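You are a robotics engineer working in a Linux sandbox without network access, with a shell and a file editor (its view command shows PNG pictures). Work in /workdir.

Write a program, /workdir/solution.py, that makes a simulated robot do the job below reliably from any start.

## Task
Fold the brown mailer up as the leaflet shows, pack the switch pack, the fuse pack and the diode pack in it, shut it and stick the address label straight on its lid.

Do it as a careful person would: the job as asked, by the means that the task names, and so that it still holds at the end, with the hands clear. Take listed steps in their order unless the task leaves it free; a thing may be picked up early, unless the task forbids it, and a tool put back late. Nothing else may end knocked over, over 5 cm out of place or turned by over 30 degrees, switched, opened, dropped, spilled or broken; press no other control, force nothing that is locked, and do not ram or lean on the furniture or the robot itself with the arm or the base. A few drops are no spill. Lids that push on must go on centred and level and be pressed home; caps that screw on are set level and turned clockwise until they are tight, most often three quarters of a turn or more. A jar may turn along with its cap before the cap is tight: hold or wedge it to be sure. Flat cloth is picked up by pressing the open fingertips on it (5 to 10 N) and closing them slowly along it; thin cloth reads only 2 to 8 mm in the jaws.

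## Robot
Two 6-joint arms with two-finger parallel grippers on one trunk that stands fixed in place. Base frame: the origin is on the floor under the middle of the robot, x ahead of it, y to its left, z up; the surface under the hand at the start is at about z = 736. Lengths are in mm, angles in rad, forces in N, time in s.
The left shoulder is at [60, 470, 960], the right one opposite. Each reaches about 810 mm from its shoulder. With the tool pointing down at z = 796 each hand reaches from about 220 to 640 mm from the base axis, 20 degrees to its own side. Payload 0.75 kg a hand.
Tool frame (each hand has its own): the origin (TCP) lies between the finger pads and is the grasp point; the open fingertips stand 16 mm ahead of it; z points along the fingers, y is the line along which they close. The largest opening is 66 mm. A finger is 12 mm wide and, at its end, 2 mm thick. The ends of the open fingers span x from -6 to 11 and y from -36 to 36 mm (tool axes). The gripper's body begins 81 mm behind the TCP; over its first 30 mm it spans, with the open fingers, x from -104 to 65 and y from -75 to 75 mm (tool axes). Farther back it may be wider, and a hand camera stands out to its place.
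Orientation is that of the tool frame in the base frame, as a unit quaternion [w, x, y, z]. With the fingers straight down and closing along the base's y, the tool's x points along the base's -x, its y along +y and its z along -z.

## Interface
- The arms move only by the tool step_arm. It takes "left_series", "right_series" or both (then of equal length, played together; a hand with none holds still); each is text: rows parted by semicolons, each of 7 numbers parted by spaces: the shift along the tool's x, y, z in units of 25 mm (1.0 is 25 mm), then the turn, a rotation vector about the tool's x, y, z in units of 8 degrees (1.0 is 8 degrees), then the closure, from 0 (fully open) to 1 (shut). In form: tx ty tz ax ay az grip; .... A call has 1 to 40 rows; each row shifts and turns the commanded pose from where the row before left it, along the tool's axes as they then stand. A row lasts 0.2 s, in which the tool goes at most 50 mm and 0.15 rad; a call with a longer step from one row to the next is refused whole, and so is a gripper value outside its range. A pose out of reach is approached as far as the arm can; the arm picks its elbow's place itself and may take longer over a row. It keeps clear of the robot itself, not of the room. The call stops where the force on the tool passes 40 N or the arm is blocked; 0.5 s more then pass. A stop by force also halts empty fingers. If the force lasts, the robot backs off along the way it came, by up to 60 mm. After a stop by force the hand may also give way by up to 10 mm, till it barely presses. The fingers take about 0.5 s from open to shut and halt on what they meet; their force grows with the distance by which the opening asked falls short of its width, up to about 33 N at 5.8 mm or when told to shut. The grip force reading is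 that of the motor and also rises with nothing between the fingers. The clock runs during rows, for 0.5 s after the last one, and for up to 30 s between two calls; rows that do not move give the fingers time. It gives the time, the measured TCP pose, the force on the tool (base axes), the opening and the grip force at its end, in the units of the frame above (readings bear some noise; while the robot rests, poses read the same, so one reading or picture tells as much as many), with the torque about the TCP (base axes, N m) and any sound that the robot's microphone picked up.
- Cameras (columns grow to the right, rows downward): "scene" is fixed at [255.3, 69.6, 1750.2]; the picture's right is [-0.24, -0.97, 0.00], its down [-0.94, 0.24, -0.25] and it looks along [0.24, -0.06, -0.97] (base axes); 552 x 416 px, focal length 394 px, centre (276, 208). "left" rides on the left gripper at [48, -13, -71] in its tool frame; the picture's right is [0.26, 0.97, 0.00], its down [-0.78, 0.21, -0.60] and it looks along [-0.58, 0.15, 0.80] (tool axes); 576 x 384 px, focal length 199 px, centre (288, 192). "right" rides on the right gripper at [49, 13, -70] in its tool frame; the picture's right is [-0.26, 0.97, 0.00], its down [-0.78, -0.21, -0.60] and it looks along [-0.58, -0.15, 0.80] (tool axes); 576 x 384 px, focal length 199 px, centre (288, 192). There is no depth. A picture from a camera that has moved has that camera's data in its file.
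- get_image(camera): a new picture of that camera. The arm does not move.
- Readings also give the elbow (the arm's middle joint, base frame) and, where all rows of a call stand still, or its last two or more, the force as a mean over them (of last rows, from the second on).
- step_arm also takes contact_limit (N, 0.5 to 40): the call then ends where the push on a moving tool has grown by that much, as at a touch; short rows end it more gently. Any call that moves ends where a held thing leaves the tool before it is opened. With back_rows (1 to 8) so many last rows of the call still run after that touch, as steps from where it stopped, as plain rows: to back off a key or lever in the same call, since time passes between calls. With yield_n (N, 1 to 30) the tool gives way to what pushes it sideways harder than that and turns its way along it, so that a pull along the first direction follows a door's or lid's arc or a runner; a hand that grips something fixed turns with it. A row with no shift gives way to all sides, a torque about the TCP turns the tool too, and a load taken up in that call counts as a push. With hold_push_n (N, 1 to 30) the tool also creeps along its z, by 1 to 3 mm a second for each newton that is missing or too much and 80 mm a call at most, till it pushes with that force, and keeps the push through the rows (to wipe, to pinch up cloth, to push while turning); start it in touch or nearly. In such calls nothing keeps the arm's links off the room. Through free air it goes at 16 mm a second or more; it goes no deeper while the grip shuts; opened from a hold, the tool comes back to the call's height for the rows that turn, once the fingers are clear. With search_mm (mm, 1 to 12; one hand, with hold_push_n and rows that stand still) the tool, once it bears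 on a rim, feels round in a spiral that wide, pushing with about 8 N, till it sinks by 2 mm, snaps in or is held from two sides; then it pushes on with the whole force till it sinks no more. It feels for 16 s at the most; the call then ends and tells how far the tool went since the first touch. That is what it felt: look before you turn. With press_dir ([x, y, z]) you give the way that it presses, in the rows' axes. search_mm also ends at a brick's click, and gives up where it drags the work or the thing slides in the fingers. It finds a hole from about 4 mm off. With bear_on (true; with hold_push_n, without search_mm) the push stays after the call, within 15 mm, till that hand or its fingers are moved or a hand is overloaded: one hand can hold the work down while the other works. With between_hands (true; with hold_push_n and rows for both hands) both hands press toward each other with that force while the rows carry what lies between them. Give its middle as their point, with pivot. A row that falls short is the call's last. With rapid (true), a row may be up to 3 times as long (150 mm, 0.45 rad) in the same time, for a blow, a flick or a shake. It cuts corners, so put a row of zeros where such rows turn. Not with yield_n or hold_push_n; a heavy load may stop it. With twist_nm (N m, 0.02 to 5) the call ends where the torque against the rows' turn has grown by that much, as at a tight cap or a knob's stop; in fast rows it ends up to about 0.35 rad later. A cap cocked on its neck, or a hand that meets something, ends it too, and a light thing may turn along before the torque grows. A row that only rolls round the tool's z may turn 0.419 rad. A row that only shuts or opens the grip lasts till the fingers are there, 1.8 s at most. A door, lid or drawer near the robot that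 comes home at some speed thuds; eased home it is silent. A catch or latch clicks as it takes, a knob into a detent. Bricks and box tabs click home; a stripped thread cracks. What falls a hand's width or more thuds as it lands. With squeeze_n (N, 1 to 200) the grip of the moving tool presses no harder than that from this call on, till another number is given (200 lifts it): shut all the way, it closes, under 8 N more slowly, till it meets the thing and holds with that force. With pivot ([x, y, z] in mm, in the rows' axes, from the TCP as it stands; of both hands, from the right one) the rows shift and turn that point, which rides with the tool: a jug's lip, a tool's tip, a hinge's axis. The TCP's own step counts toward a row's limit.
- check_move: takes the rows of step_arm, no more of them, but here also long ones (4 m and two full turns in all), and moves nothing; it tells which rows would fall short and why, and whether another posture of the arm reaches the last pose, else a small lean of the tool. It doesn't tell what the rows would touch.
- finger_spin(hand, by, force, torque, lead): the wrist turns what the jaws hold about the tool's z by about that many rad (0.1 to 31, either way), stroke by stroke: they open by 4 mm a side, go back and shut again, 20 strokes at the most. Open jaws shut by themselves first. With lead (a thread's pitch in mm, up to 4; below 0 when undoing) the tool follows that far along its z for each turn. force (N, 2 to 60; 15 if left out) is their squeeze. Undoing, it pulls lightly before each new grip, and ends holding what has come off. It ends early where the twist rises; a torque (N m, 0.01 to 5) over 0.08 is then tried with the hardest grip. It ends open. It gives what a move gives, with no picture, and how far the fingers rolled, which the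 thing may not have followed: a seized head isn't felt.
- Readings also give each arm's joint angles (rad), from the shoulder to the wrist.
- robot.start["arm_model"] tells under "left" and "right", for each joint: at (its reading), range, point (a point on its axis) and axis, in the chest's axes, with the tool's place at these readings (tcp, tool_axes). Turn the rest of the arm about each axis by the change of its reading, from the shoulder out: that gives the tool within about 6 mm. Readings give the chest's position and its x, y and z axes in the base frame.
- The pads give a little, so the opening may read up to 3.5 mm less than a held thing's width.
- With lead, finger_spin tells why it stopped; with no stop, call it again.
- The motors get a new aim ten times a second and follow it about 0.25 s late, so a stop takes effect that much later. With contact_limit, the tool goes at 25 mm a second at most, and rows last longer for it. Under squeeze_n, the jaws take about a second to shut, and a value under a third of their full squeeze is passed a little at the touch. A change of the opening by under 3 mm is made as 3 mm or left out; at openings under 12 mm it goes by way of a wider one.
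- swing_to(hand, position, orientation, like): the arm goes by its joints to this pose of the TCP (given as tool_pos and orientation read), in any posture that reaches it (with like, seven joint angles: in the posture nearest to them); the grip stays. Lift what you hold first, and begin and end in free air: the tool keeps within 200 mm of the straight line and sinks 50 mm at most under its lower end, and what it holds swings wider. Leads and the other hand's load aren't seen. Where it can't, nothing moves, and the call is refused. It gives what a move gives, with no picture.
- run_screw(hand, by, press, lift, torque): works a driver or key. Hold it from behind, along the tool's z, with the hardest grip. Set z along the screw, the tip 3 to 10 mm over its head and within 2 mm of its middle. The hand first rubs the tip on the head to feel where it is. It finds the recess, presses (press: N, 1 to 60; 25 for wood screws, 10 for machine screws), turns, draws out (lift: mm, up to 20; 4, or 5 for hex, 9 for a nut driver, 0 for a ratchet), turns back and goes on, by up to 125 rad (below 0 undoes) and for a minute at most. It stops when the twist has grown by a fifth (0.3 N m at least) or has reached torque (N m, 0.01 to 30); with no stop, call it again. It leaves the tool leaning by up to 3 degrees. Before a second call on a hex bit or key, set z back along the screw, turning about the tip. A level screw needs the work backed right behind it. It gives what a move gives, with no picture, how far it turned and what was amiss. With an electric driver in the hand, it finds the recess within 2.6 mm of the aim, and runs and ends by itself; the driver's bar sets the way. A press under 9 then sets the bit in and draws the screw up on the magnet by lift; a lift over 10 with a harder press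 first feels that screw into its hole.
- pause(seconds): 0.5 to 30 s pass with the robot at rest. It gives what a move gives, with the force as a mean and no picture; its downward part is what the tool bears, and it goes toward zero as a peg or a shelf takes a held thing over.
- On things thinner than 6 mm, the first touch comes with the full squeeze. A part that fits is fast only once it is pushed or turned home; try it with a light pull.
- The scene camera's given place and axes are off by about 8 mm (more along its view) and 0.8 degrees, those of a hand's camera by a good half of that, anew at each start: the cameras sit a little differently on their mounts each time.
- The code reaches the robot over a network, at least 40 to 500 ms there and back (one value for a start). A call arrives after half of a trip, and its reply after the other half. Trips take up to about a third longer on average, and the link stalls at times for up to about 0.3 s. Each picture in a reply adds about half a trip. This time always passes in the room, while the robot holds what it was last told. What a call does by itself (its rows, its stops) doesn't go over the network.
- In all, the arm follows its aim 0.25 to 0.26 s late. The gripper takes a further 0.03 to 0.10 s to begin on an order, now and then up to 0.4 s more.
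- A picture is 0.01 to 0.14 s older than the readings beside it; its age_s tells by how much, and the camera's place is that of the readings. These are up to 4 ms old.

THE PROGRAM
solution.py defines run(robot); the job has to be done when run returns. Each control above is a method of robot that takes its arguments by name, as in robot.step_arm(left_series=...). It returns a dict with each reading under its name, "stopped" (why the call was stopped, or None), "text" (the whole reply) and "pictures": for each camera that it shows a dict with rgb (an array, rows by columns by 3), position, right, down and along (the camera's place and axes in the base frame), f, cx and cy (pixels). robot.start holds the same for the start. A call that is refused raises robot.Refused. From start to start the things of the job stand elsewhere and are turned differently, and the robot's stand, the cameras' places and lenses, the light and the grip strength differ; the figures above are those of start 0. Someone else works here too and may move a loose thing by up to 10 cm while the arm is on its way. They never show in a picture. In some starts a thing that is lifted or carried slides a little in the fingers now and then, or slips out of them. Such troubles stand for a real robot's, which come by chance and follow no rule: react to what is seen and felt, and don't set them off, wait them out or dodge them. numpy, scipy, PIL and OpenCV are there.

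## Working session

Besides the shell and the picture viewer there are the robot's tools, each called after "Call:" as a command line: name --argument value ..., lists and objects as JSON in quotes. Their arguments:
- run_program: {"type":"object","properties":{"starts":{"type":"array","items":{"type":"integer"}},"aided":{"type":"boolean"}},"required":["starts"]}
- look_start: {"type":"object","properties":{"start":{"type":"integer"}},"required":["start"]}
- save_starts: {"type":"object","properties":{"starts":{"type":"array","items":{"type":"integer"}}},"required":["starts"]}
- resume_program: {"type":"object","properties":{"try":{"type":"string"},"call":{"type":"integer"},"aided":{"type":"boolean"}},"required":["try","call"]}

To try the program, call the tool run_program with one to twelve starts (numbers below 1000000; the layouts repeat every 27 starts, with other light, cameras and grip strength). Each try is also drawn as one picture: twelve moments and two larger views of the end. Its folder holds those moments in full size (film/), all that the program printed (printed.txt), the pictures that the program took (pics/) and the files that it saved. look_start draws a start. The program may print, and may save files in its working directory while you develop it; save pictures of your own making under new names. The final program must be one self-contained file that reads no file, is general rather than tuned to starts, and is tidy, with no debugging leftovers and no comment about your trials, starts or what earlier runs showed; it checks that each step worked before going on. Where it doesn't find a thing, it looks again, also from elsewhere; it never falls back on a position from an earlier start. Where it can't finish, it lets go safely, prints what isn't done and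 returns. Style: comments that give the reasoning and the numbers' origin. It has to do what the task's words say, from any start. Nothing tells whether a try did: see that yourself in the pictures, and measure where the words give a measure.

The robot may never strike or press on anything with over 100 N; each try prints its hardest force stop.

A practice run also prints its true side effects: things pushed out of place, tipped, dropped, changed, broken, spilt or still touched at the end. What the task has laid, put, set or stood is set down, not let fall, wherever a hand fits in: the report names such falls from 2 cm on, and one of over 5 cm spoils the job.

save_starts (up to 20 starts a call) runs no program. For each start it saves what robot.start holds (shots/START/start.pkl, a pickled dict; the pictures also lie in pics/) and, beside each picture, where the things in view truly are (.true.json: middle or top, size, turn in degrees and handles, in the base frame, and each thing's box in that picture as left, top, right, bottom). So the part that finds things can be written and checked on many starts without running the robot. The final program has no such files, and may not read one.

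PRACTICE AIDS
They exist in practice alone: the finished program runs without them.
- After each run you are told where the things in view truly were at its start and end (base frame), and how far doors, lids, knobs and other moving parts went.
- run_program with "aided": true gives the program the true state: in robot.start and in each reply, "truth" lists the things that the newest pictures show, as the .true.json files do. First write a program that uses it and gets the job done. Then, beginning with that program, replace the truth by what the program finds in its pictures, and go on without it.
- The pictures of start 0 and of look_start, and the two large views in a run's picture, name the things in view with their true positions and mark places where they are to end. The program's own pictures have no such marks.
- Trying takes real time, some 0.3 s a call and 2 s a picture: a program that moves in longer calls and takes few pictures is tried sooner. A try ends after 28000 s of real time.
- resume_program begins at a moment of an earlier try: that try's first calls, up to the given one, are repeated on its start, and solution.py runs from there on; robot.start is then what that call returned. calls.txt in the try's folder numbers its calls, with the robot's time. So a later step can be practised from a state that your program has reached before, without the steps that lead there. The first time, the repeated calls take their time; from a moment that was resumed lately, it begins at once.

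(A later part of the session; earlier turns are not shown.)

```bash
cd /workdir/dev && cat t_pick.py | head -30 | cut -c1-200; grep -n "class Spy" -A32 ../solution.py | cut -c1-200; ls ../runs/120_start44/pics | head -3; cat ../runs/120_start44/pics/781_scene.json | cut -c1-300; ls ../runs/107_start28/*.gz | tail -3
```

```text
import sys,os,gzip,pickle; sys.path[:0]=['/workdir','/workdir/dev']
from solution import *; import solution as S
def bench(f):
    st=pickle.load(gzip.open(f'/workdir/runs/{f}.gz' if '/' in f else f'/workdir/mock/{f}.gz')); os.environ['STATE']=f; os.chdir('/tmp')
    class R: start=st['arms'][0]['reply']; Refused=KeyError
    return begin(R,Job)
if __name__=='__main__':
  tray=Mailer().bent({n:90 for n in NAMES if 'wall' in n or 'ear' in n}).bent({'front wall':89})
  for n in PACKS: w=placing(tray,n,pack_grips()).ways; print(n,[(int(s[0]),round(np.degrees(np.arcsin(-a[2,2]))),round(float(c),1)) for s,a,c in zip(w.spot,w.axes,w.cost)])
  print(spreading(tray).ways.cost)
  for s in range(27):
    b=bench(str(s)); o=[]
    for n in PACKS:
        w=placing(tray,n,pack_grips()).ways; t=''
        for yaw in (0,180):
            b.packs[n]=b.packs[n]@turn(Z,yaw); t+=''.join(sorted({p.arm.name[0] for p in b.picks(n,w)}))+'/'
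        o.append(t)
    print(s,*o,ps(b.label),*[f'{p.arm.name[0]}{heading(-p.grip.axes[0,:3,2])+90:.0f}' for p in b.picks('label',label_grips())][:7])
2764:class Spy:
2765-    def __init__(s,robot,n=0):
2766-        s.r=robot; s.start=robot.start; s.Refused=robot.Refused; s.n=n; s.truth={}; s.fresh={}; s.f=open('log.txt','w',buffering=1); s.pk=open('log.pkl','wb'); s.t=0; s.t0=time.time(); s.note(rob
2767-        global SPY; SPY=s
2768-    def note(s,r):
2769-        s.fresh={t['name']:t for t in r.get('truth') or []}; s.truth.update(s.fresh); s.t=r.get('time',s.t)
2770-    def __getattr__(s,k):
2771-        if k.startswith('__'): raise AttributeError(k)
2772-        def call(**kw):
2773-            r=getattr(s.r,k)(**kw); s.n+=1; s.note(r)
2774-            e={a:b for a,b in r.items() if a!='pictures'}; e.update(n=s.n,call=k,camera=kw.get('camera'),cmd=B and {a.name:(a.sent,a.q,a.sense,a.push,a.zero,a.trim,a.foot,a.mount) for a in B.rig.
2775-            pickle.dump(e,s.pk); s.pk.flush()
2776-            if r.get('stopped'): log('STOP',r['stopped'][11:50])
2777-            for l in r.get('text','').split('\n'):
2778-                if 'heard' in l or 'short' in l: INFO.append(l[:40].replace('heard: ','')+str(s.n))
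2779-            return r
2780-        return call
2781-    def angles(s):
2782-        A={n:s.truth[tname(n)]['now'] for n in NAMES if tname(n) in s.truth}; t=s.truth.get('brown mailer',{}).get('tilt',0)
2783-        return dict(A,bottom=t*(t>12))
2784-    def tstr(s):
2785-        m=s.truth.get('brown mailer')
2786-        return (f"M{[int(v) for v in m['centre']]}/{m['yaw']:.0f}/{m['tilt']:.0f} " if m else '')+astr(s.angles())
2787-def log(*a): print(SPY.n,f'{SPY.t:.0f}s',*a,file=SPY.f)
2788-def save(b,tag):
2789-    rig=b.rig
2790-    st=dict(n=SPY.n,truth=SPY.truth,arms=[dict(a.__dict__,load=a.load and (a.load.name,tuple(a.load.grip),a.load.width,a.load.origin)) for a in rig.arms],rig={k:v for k,v in rig.__dict__.items() 
2791-            pose=b.mailer.pose,angles=b.mailer.angles,room=b.room.__dict__,rest={k:v for k,v in b.__dict__.items() if k not in('rig','mailer','room')})
2792-    import gzip; pickle.dump(st,gzip.open(f'state_{SPY.n}.gz','wb',1)); log('SAVED',tag)
2793-def load(b):
2794-    """resume: find the saved state whose readings equal robot.start"""
2795-    import gzip,glob
2796-    me=os.getcwd().split('_')[-1]
773_right.json
773_right.png
781_scene.json
{"position": [-2.9, -87.1, 2004.8], "right": [-0.0165, -0.9999, 0.0], "down": [-0.9272, 0.0153, -0.3743], "along": [0.3742, -0.0062, -0.9273], "f": 571.5, "cx": 276.0, "cy": 208.0, "age_s": 0.078}
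../runs/107_start28/state_740.gz
../runs/107_start28/state_75.gz
../runs/107_start28/state_771.gz
```

```bash
cd /workdir/dev && cat > lab4.py <<'E'
"""collect the scene pictures of hovering labels"""
import sys,glob,json,gzip; sys.path[:0]=['/workdir']
from lib import *; from lp import entries; from lab3 import *
from PIL import Image
import pickle
out=[]
for d in sum([sorted(glob.glob(f'/workdir/runs/{a}*')) for a in sys.argv[1:]],[]):
    try: E=entries(d.split('/')[-1])
    except FileNotFoundError: continue
    calls=[n for n,e in E.items() if e['call']=='get_image']; files=sorted(glob.glob(d+'/pics/*.png'),key=lambda f:int(f.split('/')[-1].split('_')[0]))
    F=dict(zip(calls[::-1],files[::-1])); got=None
    for n,e in E.items():
        t={x['name']:x for x in e.get('truth') or []}
        if 'address label' in t and e.get('camera')=='scene' and e['mailer'] and n in F:
            l=t['address label']; P=e['mailer'][0]; p=apply(inverse(P),l['centre'])
            if norm(p[:2])<80 and 90<p[2]<140: got=n,e,l
    if got:
        n,e,l=got; assert 'scene' in F[n]
        pic=json.load(open(F[n][:-3]+'json')); pic['rgb']=np.array(Image.open(F[n]).convert('RGB'))
        st=pickle.load(gzip.open(sorted(glob.glob(d+'/state*'),key=lambda f:abs(int(f.split('_')[-1][:-3])-n))[0]))
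        tool=min((tool_of(e,k) for k in SHOULDER),key=lambda T:norm(T[:3,3]-l['centre']))
        out.append(dict(name=d[-11:],pic=pic,pose=st['rig']['scene_pose'],col=st['rig']['table_colours']['scene'],tool=tool,l=l,m=e['true'][0],mailer=e['mailer']))
pickle.dump(out,open('/tmp/hover.pkl','wb')); print([o['name'] for o in out])
T=[]
for o in out:
    v=View(o['pic'],o['pose'],o['col']); c=v.project(np.array(o['l']['centre'])).astype(int)
    T.append(cv2.resize(o['pic']['rgb'][c[1]-36:c[1]+36,c[0]-36:c[0]+36],None,fx=3.5,fy=3.5,interpolation=cv2.INTER_CUBIC))
T+=[T[0]*0]*(-len(T)%5); Image.fromarray(np.vstack([np.hstack(T[i:i+5]) for i in range(0,len(T),5)])).save('/workdir/v/s.png')
E
python3 lab4.py 106 107 117 118 120
```

```text
Traceback (most recent call last):
  File "/workdir/dev/lab4.py", line 21, in <module>
    tool=min((tool_of(e,k) for k in SHOULDER),key=lambda T:norm(T[:3,3]-l['centre']))
  File "/workdir/dev/lab4.py", line 21, in <genexpr>
    tool=min((tool_of(e,k) for k in SHOULDER),key=lambda T:norm(T[:3,3]-l['centre']))
              ~~~~~~~^^^^^
  File "/workdir/dev/lab3.py", line 5, in tool_of
    rep=pose_of(Rotation.from_quat(np.roll(e[n+'_orientation'],-1)).as_matrix(),e[n+'_tool_pos'])
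                                           ~^^^^^^^^^^^^^^^^^^
KeyError: 'left_orientation'
```

View /workdir/v/s.png

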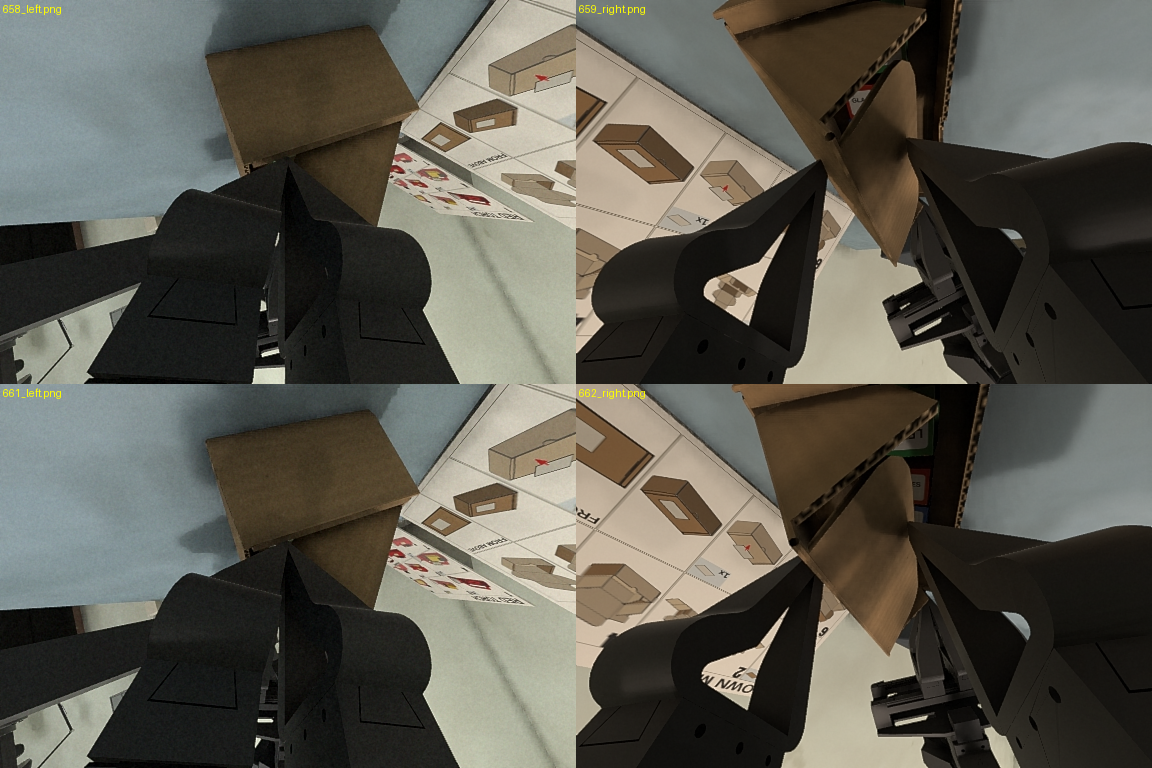

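```bash
cd /workdir/dev && sed -i 's/tool=min((tool_of(e,k) for k in SHOULDER),key=lambda T:norm(T\[:3,3\]-l/e0=[x for k,x in E.items() if k<n and x["call"]=="step_arm"][-1]; tool=min((tool_of(e0,k) for k in SHOULDER),key=lambda T:norm(T[:3,3]-l/' lab4.py && python3 lab4.py 106 107 117 118 120
```

```text
['106_start32', '106_start33', '106_start37', '106_start38', '106_start42', '106_start46', '106_start47', '106_start48', '107_start28', '107_start29', '107_start30', '107_start36', '107_start39', '107_start40', '107_start43', '107_start45', '107_start50', '117_start44', '118_start29', '120_start44']
```

View /workdir/v/s.png

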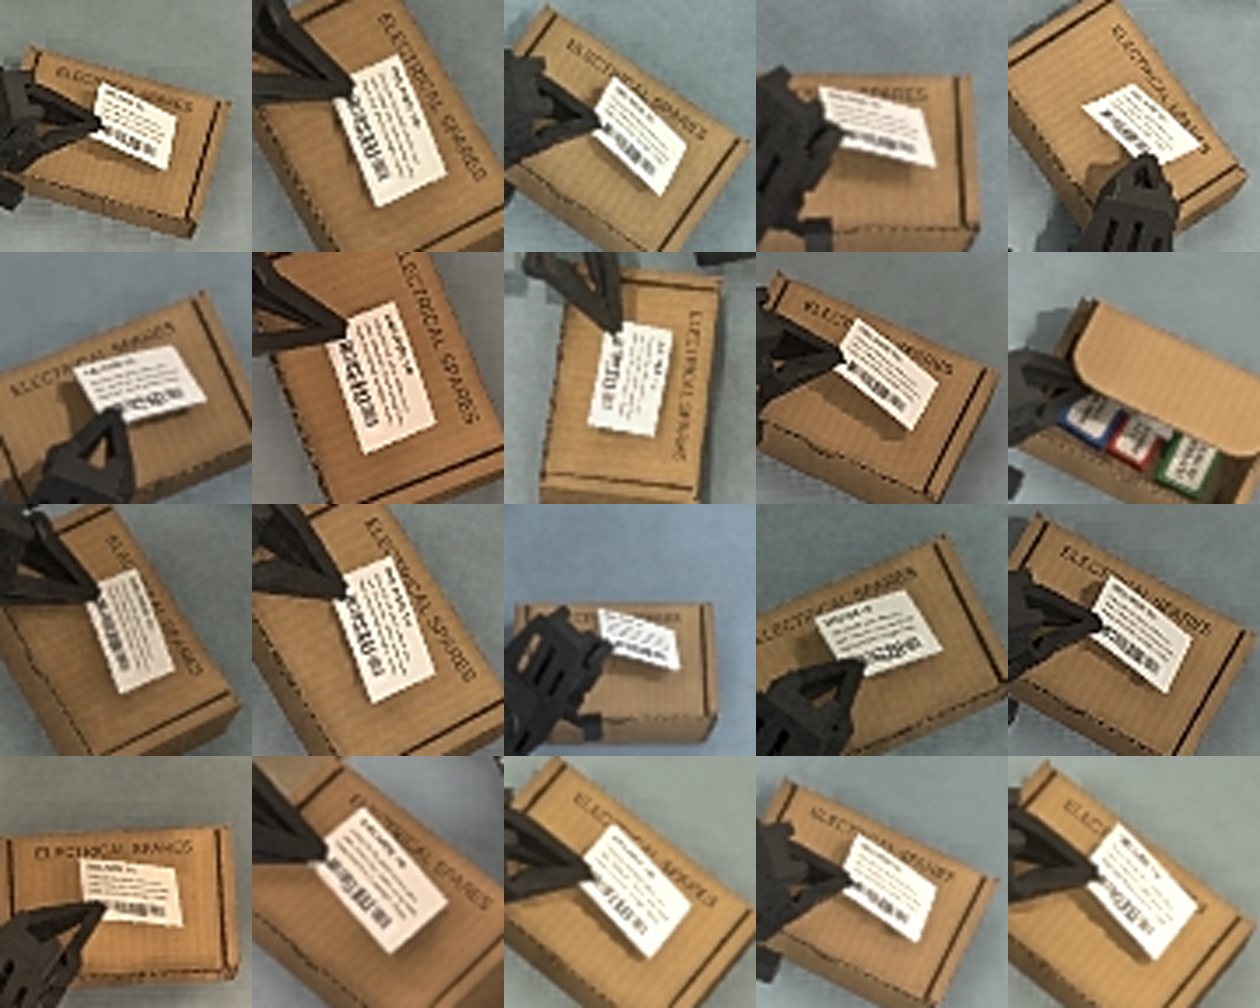

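```bash
cd /workdir/dev && cat > lab5.py <<'E'
import sys,pickle; sys.path[:0]=['/workdir']
from lib import *
def fit_label(view, pose, tilt=3.0):
    corners = rectangle_corners(LABEL)
    points = np.linspace(corners, np.roll(corners, -1, 0), 24)[2:-2].reshape(-1, 3)
    outward = np.trunc(points / (*np.divide(LABEL, 2), 1))
    stiffness, drift, steps = np.diag(np.r_[np.radians([tilt, tilt, 30]), 30, 30, 3] ** -2.0) * 0.15 ** 2, np.zeros(6), np.arange(-2, 2.1, 0.25)
    for _ in range(4):
        point = apply(pose, points); pixel = view.project(point)
        jacobian = np.stack([view.project(point + axis) - pixel for axis in (X, Y, Z)], -1)
        normal = unit(np.einsum('nij,nj->ni', jacobian, rotate(pose, np.cross(Z, outward))))[:, ::-1] * [-1, 1]
        fall = np.maximum(-np.gradient(sample(view.rgb[..., 2], pixel[:, None] + normal[:, None] * steps[:, None]), axis=1), 0) ** 3
        keep = sample(view.warmth,pixel[:,None]+3*normal[:,None])[:,0]>0.45
        edges = Edges(None, point[keep], None, None, np.einsum('ni,nij->nj', normal, jacobian)[keep], None)
        off=(fall @ steps / (fall.sum(1) + 1e-12))[keep]
        step, _ = robust_step(edge_wrenches(edges, pose), off-np.median(off), 0.2, stiffness, drift)
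        pose, drift = pose @ nudge(step), drift + step
    return pose,keep.sum(),np.median(off)
R=[]
for o in pickle.load(open('/tmp/hover.pkl','rb')):
    v=View(o['pic'],o['pose'],o['col']); l=o['l']; T=o['tool']; n=T[:3,1]*np.sign(T[2,1])
    x=np.array([cosd(l['yaw']+3),sind(l['yaw']+3),0]); x[2]=-dot(x,n)/n[2]; x=unit(x)
    c=np.array(l['centre'],float); c-=dot(c-T[:3,3],n)*n
    G=pose_of(np.c_[x,np.cross(n,x),n],c); s,F=spot_closely(v,'label',ON_CARD,G)
    if s<.6: continue
    e=lambda F:float(wrap(yaw_of(F)-l['yaw'])); r=[e(F)]+[e(fit_label(v,F,t)[0]) for t in (.1,1,3)]; F2,k,b=fit_label(v,F)
    R.append(r); print(o['name'],f'{s:.2f}',np.round(r,1),'tilt',l['tilt'],np.degrees(np.arccos([n[2],F2[2,2]])).round(),k,round(b,2),'box err',round(float(wrap(yaw_of(o['mailer'][0])-o['m']['yaw'])),1),'az',round(float(wrap(heading(T[:3,2])-o['m']['yaw']))))
print(np.mean(R,0).round(2),np.std(R,0).round(2))
E
python3 lab5.py
```

```text
106_start32 0.83 [-0.7 -2.2 -1.  -0.6] tilt 30 [26. 30.] 73 0.18 box err -0.5 az 30
106_start33 0.83 [-1.  -0.8 -0.6 -0.5] tilt 27 [24. 26.] 78 0.16 box err -0.1 az 46
106_start37 0.82 [-1.  -1.3 -0.7 -0.6] tilt 31 [26. 29.] 75 0.17 box err -0.6 az 45
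106_start38 0.80 [-1.  -1.7  0.5  0.6] tilt 29 [27. 29.] 65 0.35 box err -0.0 az 45
106_start42 0.75 [ 1.5 -0.7 -1.5 -1.5] tilt 30 [25. 27.] 77 0.03 box err -0.9 az 132
106_start46 0.82 [-1.1 -0.3  0.4  0.3] tilt 28 [25. 27.] 76 0.14 box err 0.0 az 46
106_start47 0.83 [-0.8 -0.2 -0.2 -0.3] tilt 26 [25. 26.] 79 0.17 box err 0.2 az 61
106_start48 0.84 [-0.5  0.5  0.2  0.1] tilt 32 [28. 30.] 79 0.08 box err 0.1 az 45
107_start28 0.84 [-1.  -1.2 -0.2 -0.1] tilt 28 [25. 28.] 74 0.21 box err 0.3 az 46
107_start30 0.83 [-0.6  0.1  0.4  0.4] tilt 28 [24. 27.] 79 0.14 box err -0.1 az 47
107_start36 0.82 [-1.  -0.6 -0.4 -0.4] tilt 29 [25. 27.] 79 0.15 box err -0.1 az 45
107_start39 0.82 [-2.4  1.4  1.6  1.5] tilt 31 [27. 29.] 67 0.13 box err -0.4 az 45
107_start40 0.80 [-1.3 -1.7 -0.6 -0.5] tilt 29 [26. 28.] 74 0.21 box err 0.4 az 31
107_start43 0.81 [-1.  -1.1 -0.5 -0.4] tilt 29 [26. 27.] 75 0.14 box err -0.1 az 46
107_start45 0.75 [-0.5  0.9  1.1  1.1] tilt 30 [27. 29.] 78 0.1 box err 1.4 az 47
107_start50 0.83 [-0.2 -0.7 -0.2  0.2] tilt 29 [26. 30.] 76 0.42 box err -0.2 az 31
117_start44 0.80 [-1.  -1.7 -0.6 -0.3] tilt 26 [26. 28.] 77 0.61 box err 0.1 az 45
118_start29 0.82 [-1.1 -2.1 -0.6 -0.5] tilt 27 [26. 28.] 75 0.53 box err -0.4 az 45
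120_start44 0.76 [-1.  -0.7  0.1  0. ] tilt 27 [26. 29.] 68 0.6 box err 0.2 az 45
[-0.83 -0.74 -0.13 -0.08] [0.7  0.95 0.72 0.66]
```

```bash
cd /workdir/dev && python3 - <<'E'
import sys; sys.path[:0]=['/workdir']
from lib import *; from lp import entries
for r,a,b in (('120_start44',728,738),('106_start46',0,0)):
  for n,e in entries(r).items():
    t={x['name']:x for x in e.get('truth') or []}
    if 'address label' in t and a<n<b and e['call']=='step_arm':
        l=t['address label']; P=e['mailer'][0]; print(n,(np.array(l.get('foot_top_z',[0,0]))-P[2,3]).round(),l.get('tilt'),l['size'],[k for k in t if 'label' in k])
E
```

```text
729 [ 77. 116.] 28 [70.0, 46.0, 0.0] ['address label']
730 [ 65. 104.] 27 [70.0, 46.0, 0.0] ['address label']
731 [64. 78.] 6 [70.0, 46.0, 0.0] ['address label']
732 [63. 76.] 3 [70.0, 46.0, 0.0] ['address label', 'label feeder']
733 [63. 76.] 3 [70.0, 46.0, 0.0] ['address label', 'label feeder']
734 [63. 76.] 3 [70.0, 46.0, 0.0] ['address label', 'label feeder']
735 [63. 76.] 3 [70.0, 46.0, 0.0] ['address label', 'label feeder']
736 [63. 76.] 3 [70.0, 46.0, 0.0] ['address label', 'label feeder']
737 [63. 66.] 3 [70.0, 46.0, 0.0] ['address label', 'label feeder']
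```

```bash
cd /workdir && cat src/10_geometry.py | sed -n 4,99p; cat dev/ed.py; grep -n "def hook\|apply_label\|stick" dev/aid.py | cut -c1-200
```

```text
X, Y, Z = np.eye(3)
LEVEL = np.array([1.0, 1.0, 0.0])


def norm(v):
    return np.linalg.norm(v, axis=-1)


def unit(v):
    v = np.asarray(v, float)
    return v / np.maximum(norm(v), 1e-12)[..., None]


def dot(a, b):
    return (np.asarray(a) * b).sum(-1)


def sind(angle):
    return np.sin(np.radians(angle))


def cosd(angle):
    return np.cos(np.radians(angle))


def wrap(angle, period=360.0):
    return (angle + period / 2) % period - period / 2


def pose_of(axes=np.eye(3), origin=np.zeros(3)):
    axes, origin = np.asarray(axes, float), np.asarray(origin, float)
    pose = np.zeros(np.broadcast_shapes(axes.shape[:-2], origin.shape[:-1]) + (4, 4))
    pose[..., :3, :3], pose[..., :3, 3], pose[..., 3, 3] = axes, origin, 1
    return pose


def shift(offset):
    return pose_of(origin=offset)


def rotate(pose, vector):
    return np.einsum('...ij,...j->...i', pose[..., :3, :3], np.asarray(vector, float))


def apply(pose, point):
    return rotate(pose, point) + pose[..., :3, 3]


def inverse(pose):
    back = pose_of(np.swapaxes(pose[..., :3, :3], -1, -2))
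    back[..., :3, 3] = -rotate(back, pose[..., :3, 3])
    return back


def turn(axis, angle, through=np.zeros(3)):
    """Rotation about a line."""
    k = np.cross(np.eye(3), axis)
    angle = np.asarray(angle, float)[..., None, None]
    pose = pose_of(np.eye(3) + sind(angle) * k + (1 - cosd(angle)) * (k @ k))
    pose[..., :3, 3] = through - rotate(pose, through)
    return pose


def nudge(twist):
    """The small motion given by a rotation vector (rad) and a shift."""
    return pose_of(Rotation.from_rotvec(twist[..., :3]).as_matrix(), twist[..., 3:])


def twist_of(pose):
    return np.concatenate([Rotation.from_matrix(pose[..., :3, :3]).as_rotvec(), pose[..., :3, 3]], -1)


def lying(x, y, z, yaw):
    """The pose of a thing that lies level."""
    return shift(np.stack(np.broadcast_arrays(x, y, z), -1)) @ turn(Z, yaw)


def heading(vector):
    return np.degrees(np.arctan2(vector[..., 1], vector[..., 0]))


def yaw_of(pose):
    return heading(pose[..., :3, 0])


def between(a, b, share, point=np.zeros(3)):
    """Poses from a to b in which the given point of the body goes straight."""
    share = np.asarray(share, float)[:, None]
    axes = a @ nudge(share * twist_of(inverse(a) @ b))
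    return placed(axes, point, (1 - share) * apply(a, point) + share * apply(b, point))


def placed(orientation, point, target):
    """The pose with this orientation that has the body's point at the target."""
    return pose_of(orientation[..., :3, :3], target - rotate(orientation, point))
def sub(f,a,b):
    import glob
    f=glob.glob(f'/workdir/src/{f}*.py')[0] if f[0].isdigit() else '/workdir/'+f
    s=open(f).read(); assert s.count(a)==1,(f,a,s.count(a)); open(f,'w').write(s.replace(a,b))
```

```bash
cd /workdir && cp -r src /tmp/src_120 && python3 - <<'E'
exec(open('dev/ed.py').read())
sub('50','''def disc(radius):''','''def fit_label(view, pose):
    """Fit the label's outline against the card.  That tells its turn to about half a degree, and how it droops."""
    corners = rectangle_corners(LABEL)
    points = np.linspace(corners, np.roll(corners, -1, 0), 24)[2:-2].reshape(-1, 3)
    along = np.cross(Z, np.trunc(points / (*np.divide(LABEL, 2), 1)))
    steps, drift = np.arange(-2, 2.1, 0.25), np.zeros(6)
    stiffness = np.diag(0.15 / np.r_[np.radians([3, 3, 30]), 30, 30, 1]) ** 2  # px of noise over the doubts
    for _ in range(4):
        point = apply(pose, points)
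        pixel, normal, slope = view.edges(point, rotate(pose, along))
        blue = sample(view.rgb[..., 2], pixel[:, None] + normal[:, None] * steps[:, None])
        fall = np.maximum(-np.gradient(blue, axis=1), 1e-4) ** 3
        on_card = sample(view.warmth, pixel + 3 * normal) > 0.45
        if on_card.mean() < 0.4:
            break
        offset = (fall @ steps / fall.sum(1))[on_card]
        # The white is overexposed, which pushes all edges outward alike.
        step, _ = robust_step(edge_wrenches(point, slope, pose)[on_card], offset - np.median(offset), 0.2, stiffness, drift)
        pose, drift = pose @ nudge(step), drift + step
    return pose


def disc(radius):''')
sub('40','''    def ground(self, pixels, height):''','''    def edges(self, points, along):
        """For edges through these points: their pixels, their normals in the picture, and how
        far (px per mm) they move along these when the points move."""
        pixel = self.project(points)
        jacobian = np.stack([self.project(points + 0.01 * axis) - pixel for axis in (X, Y, Z)], -1) / 0.01
        normal = unit(np.einsum('nij,nj->ni', jacobian, along))[:, ::-1] * [-1, 1]
        return pixel, normal, np.einsum('ni,nij->nj', normal, jacobian)

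    def ground(self, pixels, height):''')
sub('40','''    pixel = view.project(point)
    jacobian = np.stack([view.project(point + 0.01 * axis) - pixel for axis in (X, Y, Z)], -1) / 0.01
    tangent = unit(np.einsum('nij,nj->ni', jacobian, np.cross(face, out)))
    normal = tangent[:, ::-1] * [1, -1]
    slope = np.einsum('ni,nij->nj', normal, jacobian)
''','''    pixel, normal, slope = view.edges(point, np.cross(face, out))
''')
sub('40','''    """The panels' edges that the view should show.

    normal points out of the panel in the picture, slope is how the edge moves
    along it (px per mm) when its point moves, behind is the panel that shows
    beyond the edge (-1: none).
    """''','''    """The panels' edges that the view should show.  normal points out of the panel,
    and behind is the panel that shows beyond the edge (-1: none)."""''')
sub('40','''def edge_wrenches(edges, frame):''','''def edge_wrenches(point, slope, frame):''')
sub('40','apply(inverse(frame), edges.point), edges.slope @ frame[:3, :3]','apply(inverse(frame), point), slope @ frame[:3, :3]')
sub('40','-edge_wrenches(edges, view.pose)','-edge_wrenches(edges.point, edges.slope, view.pose)')
sub('75','''        tool = place @ ways.axes @ turn(X, -14 * ways.finger, TIP)
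        ahead = unit(tool[:, :3, 2] * LEVEL)
        length = np.max([dot(apply(place, corner) - apply(tool, TIP), ahead) for corner in rectangle_corners(LABEL)], 0)
        # The far edge sticks where it lands.  The hand swings down about it, or it would shove the box round.
        arc = [Key(shift(length[:, None] * ((1 - cosd(slope)) * ahead + sind(slope) * Z)) @ tool, 0, shape, NAMES, 12)
               for slope in (29, 21, 13, 5)]
        free = arc[-1]._replace(tool=arc[-1].tool @ shift(-7 * np.outer(ways.finger, Y)), gap=14.0, wait=0.4)
        out = free._replace(tool=shift(-30 * ahead) @ free.tool, wait=0.0)
''','''        held = ways.axes @ turn(X, LABEL_SLOPE * ways.finger, TIP)
        tip = apply(held, TIP) * LEVEL
        length = dot(rectangle_corners(LABEL)[2] - tip, AHEAD)[:, None]
        tilt = np.degrees(np.arcsin(sind(27) / np.maximum(dot(held[:, :3, 2], AHEAD), 0.65)))
        axes = turn(np.cross(Z, AHEAD), tilt) @ held
        # The far edge sticks where it lands.  The hand swings down about it, or it would shove the box round.
        arc = [Key(place @ placed(axes, TIP, tip + length * ((1 - cosd(slope)) * AHEAD + sind(slope) * Z)), 0, shape, NAMES, 12)
               for slope in np.linspace(tilt[:, None] + 3, np.degrees(7 / length), 4)]
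        free = arc[-1]._replace(tool=arc[-1].tool @ shift(-7 * np.outer(ways.finger, Y)), gap=14.0, wait=0.4)
        out = free._replace(tool=shift(-30 * unit(free.tool[:, :3, 2] * LEVEL)) @ free.tool, wait=0.0)
''')
sub('75','''LABEL_SLOPE = 13''','''AHEAD = Y
LABEL_SLOPE = 13''')
sub('80','inverse(found) @ meant','inverse(fit_label(view, found)) @ meant')
sub('80','''        score, found = spot_closely(rig.view(), 'label', ON_CARD, meant)''','''        view = rig.view()
        score, found = spot_closely(view, 'label', ON_CARD, meant)''')
E
grep -n "edge_wrenches" src/*.py; sed -n 52,90p dev/aid.py | cut -c1-200
```

```text
src/40_vision.py:122:def edge_wrenches(point, slope, frame):
src/40_vision.py:145:        step, information = robust_step(-edge_wrenches(edges.point, edges.slope, view.pose), offset, reach / 5, stiffness, np.zeros(6))
src/45_shape.py:12:            row[:, :3] = edge_wrenches(edges, mailer.pose)[:, 2:5]
src/45_shape.py:14:                lever = edge_wrenches(edges, mailer.frame[name] @ shift(PANELS[name].hinge))[:, :3] @ hinge_axis(name)
src/45_shape.py:16:            row[:, own + 6 * k:own + 6 * k + 6] = -edge_wrenches(edges, view.pose)
src/50_room.py:79:        step, _ = robust_step(edge_wrenches(point, slope, pose)[on_card], offset - np.median(offset), 0.2, stiffness, drift)
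INFO=[]
trace(Packer,'pick_up',lambda b,r,n,p:INFO.append(f"pick{SPY.n}{p.arm.name[0]}"))
trace(Packer,'find',lambda b,r,n:INFO.append(f'seen{(inverse(b.mailer.pose)@r)[:2,3].round().astype(int).tolist()}/{wrap(yaw_of(inverse(b.mailer.pose)@r),180):.0f} {tpk(b,n)}'))
_fold=Job.fold; _deliver=Job.deliver; _perform=Job.perform
def fold(b,step,f):
    ang=lambda:SPY.angles() if SPY.truth else b.mailer.angles
    save(b,''); A=ang(); n=SPY.n; INFO[:]=[]
    try: _fold(b,step,f)
    finally: log('FOLD',n,step.name.replace('the ','').replace('fold ','').replace('right','R').replace('left','L'),*INFO,'>',' '.join(f'{SHORT[k]}{v:.0f}' for k,v in ang().items() if abs(v-A.get(k,0)
def perform(b,*a):
    save(b,''); INFO.append(f'@{SPY.n}'); _perform(b,*a)
def deliver(b,n):
    save(b,''); k=SPY.n; INFO[:]=[]
    try: _deliver(b,n)
    finally: log('DELIVER',k,n,*INFO)
Job.fold=fold; Job.deliver=deliver; Job.perform=perform
trace(Handler,'drag',lambda b,r,parts,track:INFO.append('dD'[len(parts)-1]))
trace(Handler,'tow',lambda b,r,parts,track:INFO.append('t'))
def print(*a,file=None):
    import builtins
    builtins.print(*a,file=file) if file or not str(a[:1]).startswith("('While") else log('SETBACK',str(a[0]).split(': ',1)[-1].split('(')[0])
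```

```bash
cd /workdir && python3 - <<'E'
exec(open('dev/ed.py').read())
sub('40','''def edge_wrenches(point, slope, frame):''','''def edge_wrenches(edges, frame):''')
sub('40','apply(inverse(frame), point), slope @ frame[:3, :3]','apply(inverse(frame), edges.point), edges.slope @ frame[:3, :3]')
sub('40','-edge_wrenches(edges.point, edges.slope, view.pose)','-edge_wrenches(edges, view.pose)')
sub('50','''        step, _ = robust_step(edge_wrenches(point, slope, pose)[on_card], offset - np.median(offset), 0.2, stiffness, drift)''','''        jacobian = edge_wrenches(Edges(None, point, pixel, normal, slope, None), pose)[on_card]
        step, _ = robust_step(jacobian, offset - np.median(offset), 0.2, stiffness, drift)''')
E
cat > dev/x_lab.py <<'E'
exec(open('/workdir/dev/opts.py').read())
_al=Job.apply_label
def al(b,arm):
    global CALL_ROWS
    mv=Rig.move
    def m(s,*p):
        global CALL_ROWS
        CALL_ROWS=3 if len(p)==1 and p[0].arm is arm and 9<len(p[0].rows) and b.mailer.distance(apply(arm.tool(),TIP))<45 and arm.load else 40
        mv(s,*p)
    Rig.move=m; _al(b,arm); Rig.move=mv; CALL_ROWS=40
    b.rig.view(b.rig.other(arm)); b.park(); b.rig.view(); log('LABEL',tpk(b,'label'),'rel',wrap(SPY.truth['address label']['yaw']-SPY.truth['brown mailer']['yaw'],180)); raise SystemExit('test')
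Job.apply_label=al
def main(robot):
    b=begin(robot,Job); b.work(); b.finish()
E
echo "AHEAD=Y" > dev/opts.py; ./go.sh x_lab 117_start44/state_713 118_start29/state_615 106_start32/state_738 106_start33/state_699 107_start28/state_740 107_start43/state_635; grep -n "resume.txt" -B3 -A12 solution.py | cut -c1-180 | head -30
```

```text
720 1491s DELIVER 713 label pick719l
720 1491s fit_label:1031 < apply_label:2628 < al:2936 < deliver:2585 < deliver:2919 < work:2735 < main:2940 < run:2880 AttributeError("'NoneType' object has no attribute 'edges'")
2821-    """resume: find the saved state whose readings equal robot.start"""
2822-    import gzip,glob
2823-    me=os.getcwd().split('_')[-1]
2824:    for f in [os.environ['STATE']] if 'STATE' in os.environ else [f for f in open('/workdir/dev/resume.txt').read().split() if f.split('/')[0].split('_')[-1]==me]:
2825-        st=pickle.load(gzip.open(f'/workdir/runs/{f}.gz' if '/' in f else f'/workdir/mock/{f}.gz'))
2826-        if all(norm(np.subtract(st['arms'][0]['reply'][k],SPY.start[k]))<3 for k in('left_tool_pos','right_tool_pos')) and abs(st['arms'][0]['reply']['time']-SPY.start['time']
2827-    else: raise SystemExit('no state matches')
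2828-    SPY.n=st['n']; SPY.truth={**st['truth'],**SPY.truth}
2829-    for a,d in zip(b.rig.arms,st['arms']): a.habits=np.zeros((2,6)); a.load=None; a.__dict__.update(d); a.load=a.load and Load(a.load[0],Ways(*a.load[1]),a.load[2],a.load[-1])
2830-    b.rig.clicks=0; b.rig.squeeze=200; b.delivered=set(); b.latched=set(); b.wanted=None; b.cleared=st['angles']['back wall']>5; b.tries=Counter(); b.attempted={}; b.rig.__dic
2831-    if 'things' not in st['rest']: b.things=dict(b.packs,label=b.label); del b.packs,b.label
2832-    b.room.put_packs(b.things,b.wanted)
2833-def ps(p): return f'({p[0,3]:.1f},{p[1,3]:.1f})/{yaw_of(p):.1f}'
2834-def wstr(p):
2835-    w=p.stroke.ways; a=w.axes[p.way]; z=-a[:3,2]; az=heading(z); el=np.degrees(np.arcsin(np.clip(z[2],-1,1))); r=-yaw_of(inverse(leaning(az,el,0))@a)%360
2836-    return f'{p.arm.name[0].upper()}@{w.spot[p.way].round().astype(int).tolist()} az{az:.0f} el{el:.0f} r{r:.0f} f{w.follow[p.way]}'.replace(', ',',')
```

```bash
cd /workdir && grep -n "spot_closely" dev/mock.py | cut -c1-200; sed -i 's/^S.spot_closely *=/S.fit_label=lambda v,p:p; S.spot_closely=/' dev/mock.py; N=3 ./go.sh x_lab
```

```text
20:S.Bench.look=look; S.Rig.view=lambda *a:None; S.spot_closely=lambda v,n,c,g,*a:(1,g); S.Arm.reading=lambda s,k:np.array(s.gap if 'grip' in k else [0,0,0.]); S.MOCK=True; S.save=lambda *a:None
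720 1491s DELIVER 713 label pick719l
720 1491s fit_label:1031 < apply_label:2628 < al:2936 < deliver:2585 < deliver:2919 < work:2735 < main:2940 < run:2880 AttributeError("'NoneType' object has no attribute 'edges'")
```

```bash
cd /workdir && sed -i 's/S.spot_closely=/S.fit_label=lambda v,p:p; S.spot_closely=/' dev/mock.py; N=3 ./go.sh x_lab
```

```text
733 1526s LABEL [-374,-31,76]/7/0 rel 7.0
733 1526s DELIVER 713 label pick719l
```

Call:
resume_program --try "117_start44" --call 713 --aided true

```text
start 44: the program crashed; ended at 1527 s after 24 calls; force stops 0; side effects: none; picture: runs/121_start44/film.png
truly, at the start (base frame, mm): brown mailer middle [391.0, -250.0, 741.0], turned -43.0 degrees; switch pack middle [385.0, 54.0, 747.0], turned -99.0 degrees; brown mailer inside top [393.0, -247.0, 742.0], turned -43.0 degrees; fuse pack middle [395.0, 162.0, 747.0], turned -154.0 degrees; diode pack middle [508.0, 96.0, 747.0], turned -83.0 degrees; address label middle [587.0, 139.0, 815.0], turned -124.0 degrees; brown mailer back wall middle [447.0, -188.0, 741.0], turned to -0.0 degrees (shut 90.0, open 0.0); brown mailer front wall middle [335.0, -311.0, 741.0], turned to 0.0 degrees (shut 90.0, open 0.0); brown mailer left outer wall middle [306.0, -172.0, 741.0], turned to -0.0 degrees (shut 90.0, open 0.0); brown mailer right outer wall middle [475.0, -327.0, 741.0], turned to -0.0 degrees (shut 90.0, open 0.0); brown mailer left back ear middle [370.0, -120.0, 741.0], turned to 0.0 degrees (shut 90.0, open 0.0); brown mailer right back ear middle [521.0, -259.0, 741.0], turned to 0.0 degrees (shut 90.0, open 0.0); brown mailer left front ear middle [260.0, -240.0, 741.0], turned to -0.0 degrees (shut 90.0, open 0.0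); brown mailer right front ear middle [411.0, -379.0, 741.0], turned to -0.0 degrees (shut 90.0, open 0.0); brown mailer left wall top middle [280.0, -148.0, 741.0], turned to -0.0 degrees (shut 90.0, open 0.0); brown mailer right wall top middle [501.0, -351.0, 741.0], turned to -0.0 degrees (shut 90.0, open 0.0)
truly, at the end (base frame, mm): address label middle [356.0, -175.0, 803.0], turned -127.0 degrees; thumb screw middle [457.0, -647.0, 798.0], turned -95.0 degrees; case cover middle [463.0, -750.0, 799.0], turned -95.0 degrees; thumb screw middle [446.0, -788.0, 798.0], turned -95.0 degrees; torch body middle [463.0, -750.0, 776.0], turned -95.0 degrees; grip clip middle [514.0, -718.0, 783.0], turned -95.0 degrees; scrap tray middle [308.0, -934.0, 752.0], turned -95.0 degrees
truly, parts that move: brown mailer back wall turns from 90 (shut) to 0 (open) degrees: -0 at the start, -0 to 91.2 on the way, 91.1 at the end; brown mailer front wall turns from 90 (shut) to 0 (open) degrees: 0 at the start, 0 to 89.3 on the way, 89.2 at the end; brown mailer left outer wall turns from 90 (shut) to 0 (open) degrees: -0 at the start, -0 to 89.6 on the way, 89.6 at the end; brown mailer right outer wall turns from 90 (shut) to 0 (open) degrees: -0 at the start, -0 to 89.6 on the way, 89.6 at the end; brown mailer left back ear turns from 90 (shut) to 0 (open) degrees: 0 at the start, 0 to 0 on the way, 0 at the end; brown mailer right back ear turns from 90 (shut) to 0 (open) degrees: 0 at the start, 0 to 0 on the way, 0 at the end; brown mailer left front ear turns from 90 (shut) to 0 (open) degrees: -0 at the start, -0 to -0 on the way, -0 at the end; brown mailer right front ear turns from 90 (shut) to 0 (open) degrees: -0 at the start, -0 to 89.4 on the way, 89.4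 at the end
test
```

```bash
cd /workdir/dev && tail -3 ../runs/121*/log.txt; python3 lab2.py 121; python3 tr4.py 121_start44 728 750
```

```text
722 1492s look 1 fit270 (366.9,-163.3)/-131.4 F90 B90 lid92 tuck84 RBe90 RFe90 Ro90 Rt90 Ri90 Rw92 LBe90 LFe90 Lo90 Lt90 Li90 Lw92 | 
737 1527s LABEL [16,0,64]/4/3 rel 4.0
737 1527s DELIVER 713 label pick719l
121_start44|113:-1/34 M0|115:0/39 M0|95:-1/39 M0|84:0/39 M0|72:4/18 M0|72:3/16 M0|72:4/18 M0|72:2/17 M0|66:4/4 M0|64:4/3 M0
728 M-2,1,2/0/0 l -7,-13,71 e-1,-1,0 f1,3,3 w0 r 42,19,110 e2,0,-1 f11,-3,2 w0
729 M-2,1,2/0/0 l -7,-13,71 e-1,-1,0 f1,2,4 w0 r 42,19,110 e2,0,-1 f12,-3,2 w0
730 M-2,1,2/0/0 l -7,-13,71 e-1,-1,0 f-1,2,3 w0 r 41,11,71 e1,0,-2 f-4,3,6 w0
731 M-2,1,2/0/0 l -7,-13,71 e-1,-1,0 f0,2,4 w0 r 42,11,68 e2,0,1 f-1,1,12 w0
732 M-2,1,2/0/0 l -7,-13,71 e-1,-1,0 f1,2,3 w0 r 42,11,68 e2,0,0 f-1,0,5 w0
733 M-2,0,2/0/0 l -65,-52,127 e1,0,8 f3,16,-7 w14 r 42,11,68 e2,-1,0 f0,0,5 w0
734 M-2,0,2/0/0 l -66,-52,127 e0,0,7 f2,15,-6 w14 r 42,19,111 e0,0,-1 f2,-2,-8 w0
736 M-2,0,2/0/0
```

```bash
cd /workdir && cat > dev/x_lab.py <<'E'
exec(open('/workdir/dev/opts.py').read())
_al=Job.apply_label
def al(b,arm):
    mv=Rig.move; th=Job.take_hold
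    def m(s,*p):
        global CALL_ROWS
        CALL_ROWS=3 if len(p)==1 and p[0].arm is arm and 7<len(p[0].rows)<25 and apply(arm.tool(),TIP)[2]<s.table_z+105 and arm.load else 40
        mv(s,*p)
    def t(b,*p):
        if p[0].arm is not arm: [b.rig.view(a) for a in b.rig.arms]
        th(b,*p)
        if p[0].arm is not arm: [b.rig.view(a) for a in b.rig.arms]
    Rig.move=m; Job.take_hold=t; _al(b,arm); Rig.move=mv
    b.rig.view(b.rig.other(arm)); b.park(); b.rig.view(); log('LABEL',tpk(b,'label'),'rel',wrap(SPY.truth['address label']['yaw']-SPY.truth['brown mailer']['yaw'],180)); raise SystemExit('test')
Job.apply_label=al
def main(robot):
    b=begin(robot,Job); b.work(); b.finish()
E
N=1 ./go.sh x_lab
```

```text
733 1526s DELIVER 713 label pick719l
```

Call:
resume_program --try "117_start44" --call 713 --aided true

```text
start 44: the program crashed; ended at 1531 s after 31 calls; force stops 0; side effects: none; picture: runs/122_start44/film.png
truly, at the start (base frame, mm): brown mailer middle [391.0, -250.0, 741.0], turned -43.0 degrees; switch pack middle [385.0, 54.0, 747.0], turned -99.0 degrees; brown mailer inside top [393.0, -247.0, 742.0], turned -43.0 degrees; fuse pack middle [395.0, 162.0, 747.0], turned -154.0 degrees; diode pack middle [508.0, 96.0, 747.0], turned -83.0 degrees; address label middle [587.0, 139.0, 815.0], turned -124.0 degrees; brown mailer back wall middle [447.0, -188.0, 741.0], turned to -0.0 degrees (shut 90.0, open 0.0); brown mailer front wall middle [335.0, -311.0, 741.0], turned to 0.0 degrees (shut 90.0, open 0.0); brown mailer left outer wall middle [306.0, -172.0, 741.0], turned to -0.0 degrees (shut 90.0, open 0.0); brown mailer right outer wall middle [475.0, -327.0, 741.0], turned to -0.0 degrees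 (shut 90.0, open 0.0); brown mailer left back ear middle [370.0, -120.0, 741.0], turned to 0.0 degrees (shut 90.0, open 0.0); brown mailer right back ear middle [521.0, -259.0, 741.0], turned to 0.0 degrees (shut 90.0, open 0.0); brown mailer left front ear middle [260.0, -240.0, 741.0], turned to -0.0 degrees (shut 90.0, open 0.0); brown mailer right front ear middle [411.0, -379.0, 741.0], turned to -0.0 degrees (shut 90.0, open 0.0); brown mailer left wall top middle [280.0, -148.0, 741.0], turned to -0.0 degrees (shut 90.0, open 0.0); brown mailer right wall top middle [501.0, -351.0, 741.0], turned to -0.0 degrees (shut 90.0, open 0.0)
truly, at the end (base frame, mm): address label middle [358.0, -177.0, 803.0], turned -131.0 degrees; thumb screw middle [457.0, -647.0, 798.0], turned -95.0 degrees; case cover middle [463.0, -750.0, 799.0], turned -95.0 degrees; thumb screw middle [446.0, -788.0, 798.0], turned -95.0 degrees; torch body middle [463.0, -750.0, 776.0], turned -95.0 degrees; grip clip middle [514.0, -718.0, 783.0], turned -95.0 degrees; scrap tray middle [308.0, -934.0, 752.0], turned -95.0 degrees
truly, parts that move: brown mailer back wall turns from 90 (shut) to 0 (open) degrees: -0 at the start, -0 to 91.2 on the way, 91.2 at the end; brown mailer front wall turns from 90 (shut) to 0 (open) degrees: 0 at the start, 0 to 89.3 on the way, 89.2 at the end; brown mailer left outer wall turns from 90 (shut) to 0 (open) degrees: -0 at the start, -0 to 89.6 on the way, 89.6 at the end; brown mailer right outer wall turns from 90 (shut) to 0 (open) degrees: -0 at the start, -0 to 89.6 on the way, 89.6 at the end; brown mailer left back ear turns from 90 (shut) to 0 (open) degrees: 0 at the start, 0 to 0 on the way, 0 at the end; brown mailer right back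 ear turns from 90 (shut) to 0 (open) degrees: 0 at the start, 0 to 0 on the way, 0 at the end; brown mailer left front ear turns from 90 (shut) to 0 (open) degrees: -0 at the start, -0 to -0 on the way, -0 at the end; brown mailer right front ear turns from 90 (shut) to 0 (open) degrees: -0 at the start, -0 to 89.4 on the way, 89.4 at the end
test
```

```bash
cd /workdir/dev && python3 lab2.py 122; python3 tr4.py 122_start44 726 738; python3 sheet.py 2 1 $(ls ../runs/122*/pics/*t.png | tail -5 | head -4)
```

```text
122_start44|110:-1/42 M0|112:-1/42 M0|92:-1/43 M0|81:0/42 M0|87:0/42 M0|75:1/18 M0|72:2/9 M0|72:1/9 M0
726 M-2,1,2/0/0 l -8,-1,88 e-1,-1,-1 f-3,-11,6 w0
727 M-2,1,2/0/0 l -7,-4,94 e0,5,23 f3,16,-7 w0
728 M-2,1,2/0/0 l -7,-10,76 e0,-1,5 f-1,3,3 w0
729 M-2,1,2/0/0 l -7,-10,71 e0,-2,0 f1,5,4 w0
730 M-2,1,2/0/0 l -7,-10,71 e0,-2,0 f0,4,4 w0
731 M-2,1,2/0/0 l -7,-11,71 e0,-2,0 f0,5,4 w0 r 41,19,111 e1,0,0 f10,-2,1 w0
734 M-2,1,2/0/0 l -7,-11,71 e0,-2,0 f1,4,5 w0 r 41,19,111 e1,0,0 f11,-2,1 w0
735 M-2,1,2/0/0 l -7,-10,71 e0,-2,0 f0,4,4 w0 r 41,12,73 e1,0,0 f-3,3,4 w0
736 M-2,1,2/0/0 l -7,-11,71 e0,-2,0 f0,4,3 w0 r 41,12,67 e1,0,1 f1,1,12 w0
737 M-2,1,2/0/0 l -7,-11,71 e0,-2,0 f1,3,5 w0 r 41,12,67 e1,0,0 f-1,1,6 w0
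```

View /workdir/v/s.png

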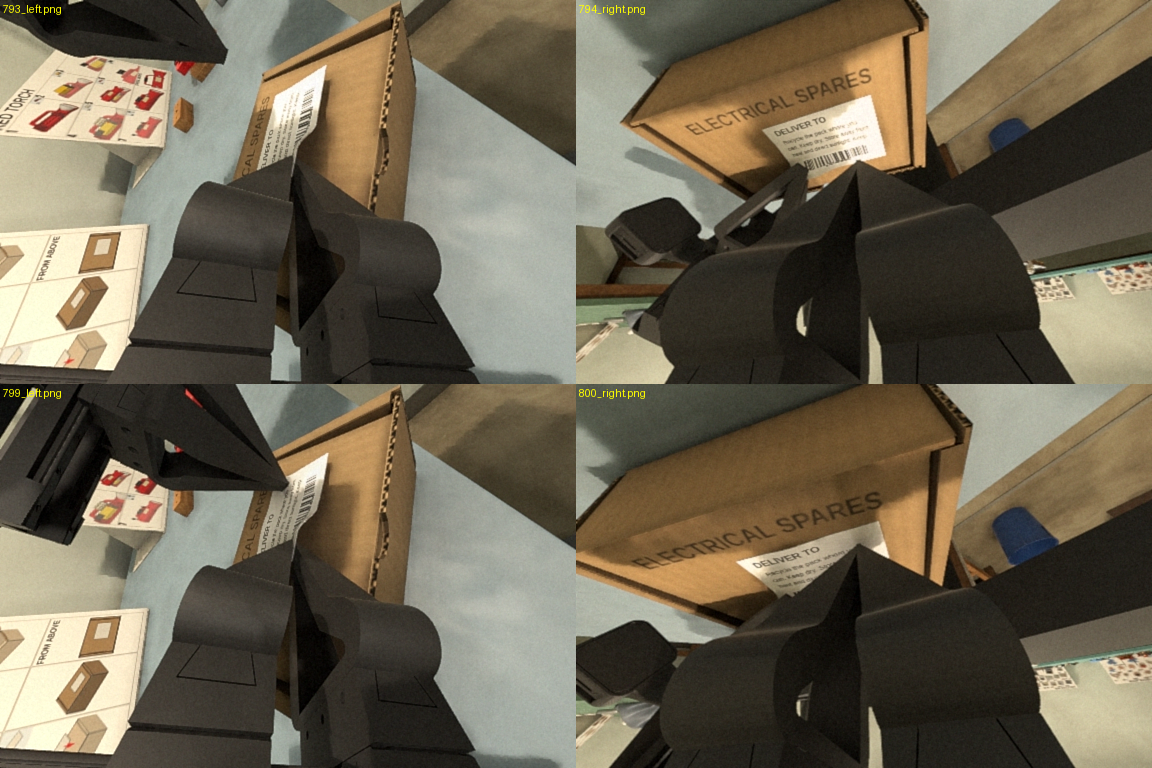

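```bash
cd /workdir && python3 - <<'E'
exec(open('dev/ed.py').read())
sub('75','''        length = dot(rectangle_corners(LABEL)[2] - tip, AHEAD)[:, None]
        tilt = np.degrees(np.arcsin(sind(27) / np.maximum(dot(held[:, :3, 2], AHEAD), 0.65)))
        axes = turn(np.cross(Z, AHEAD), tilt) @ held
        # The far edge sticks where it lands.  The hand swings down about it, or it would shove the box round.
        arc = [Key(place @ placed(axes, TIP, tip + length * ((1 - cosd(slope)) * AHEAD + sind(slope) * Z)), 0, shape, NAMES, 12)
               for slope in np.linspace(tilt[:, None] + 3, np.degrees(7 / length), 4)]
''','''        length = LABEL[1] / 2 - tip[:, 1:2]
        # The far edge is kept level: a label that lands on a corner twists as it is flattened.
        tilt = np.degrees(np.arcsin(sind(27) / np.maximum(held[:, 1, 2], 0.65)))
        # The hand swings down about that edge.  It gives some slack, as a pull would turn the label in the fingers.
        tips = [tip + (length * (1 - cosd(slope)) + slack) * Y + length * sind(slope) * Z
                for slope, slack in zip(np.linspace(tilt[:, None] + 3, np.degrees(6 / length), 4), (0, 1, 2, 2.5))]
        arc = [Key(place @ placed(turn(X, -tilt) @ held, TIP, point), 0, shape, NAMES, 12) for point in tips]
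''')
sub('75','AHEAD = Y\n','')
E
N=1 ./go.sh x_lab; sed -i 's/CALL_ROWS=3 if/CALL_ROWS=40 if/; s/    Rig.move=m; Job.take_hold=t;/    Rig.move=m;/' dev/x_lab.py;  N=1 ./go.sh x_lab; python3 build.py; python3 - <<'E'
from lib import *
w=label_grips(); print([(int(s[0]),round(float(heading(a[:3,2])))) for s,a in zip(w.spot,w.axes)][::2])
E
```

```text
733 1526s DELIVER 713 label pick719l
733 1526s DELIVER 713 label pick719l
[(-26, 30), (-26, 45), (-26, 60), (0, 75), (0, 90), (0, 105), (26, 120), (26, 135), (26, 150)]
```

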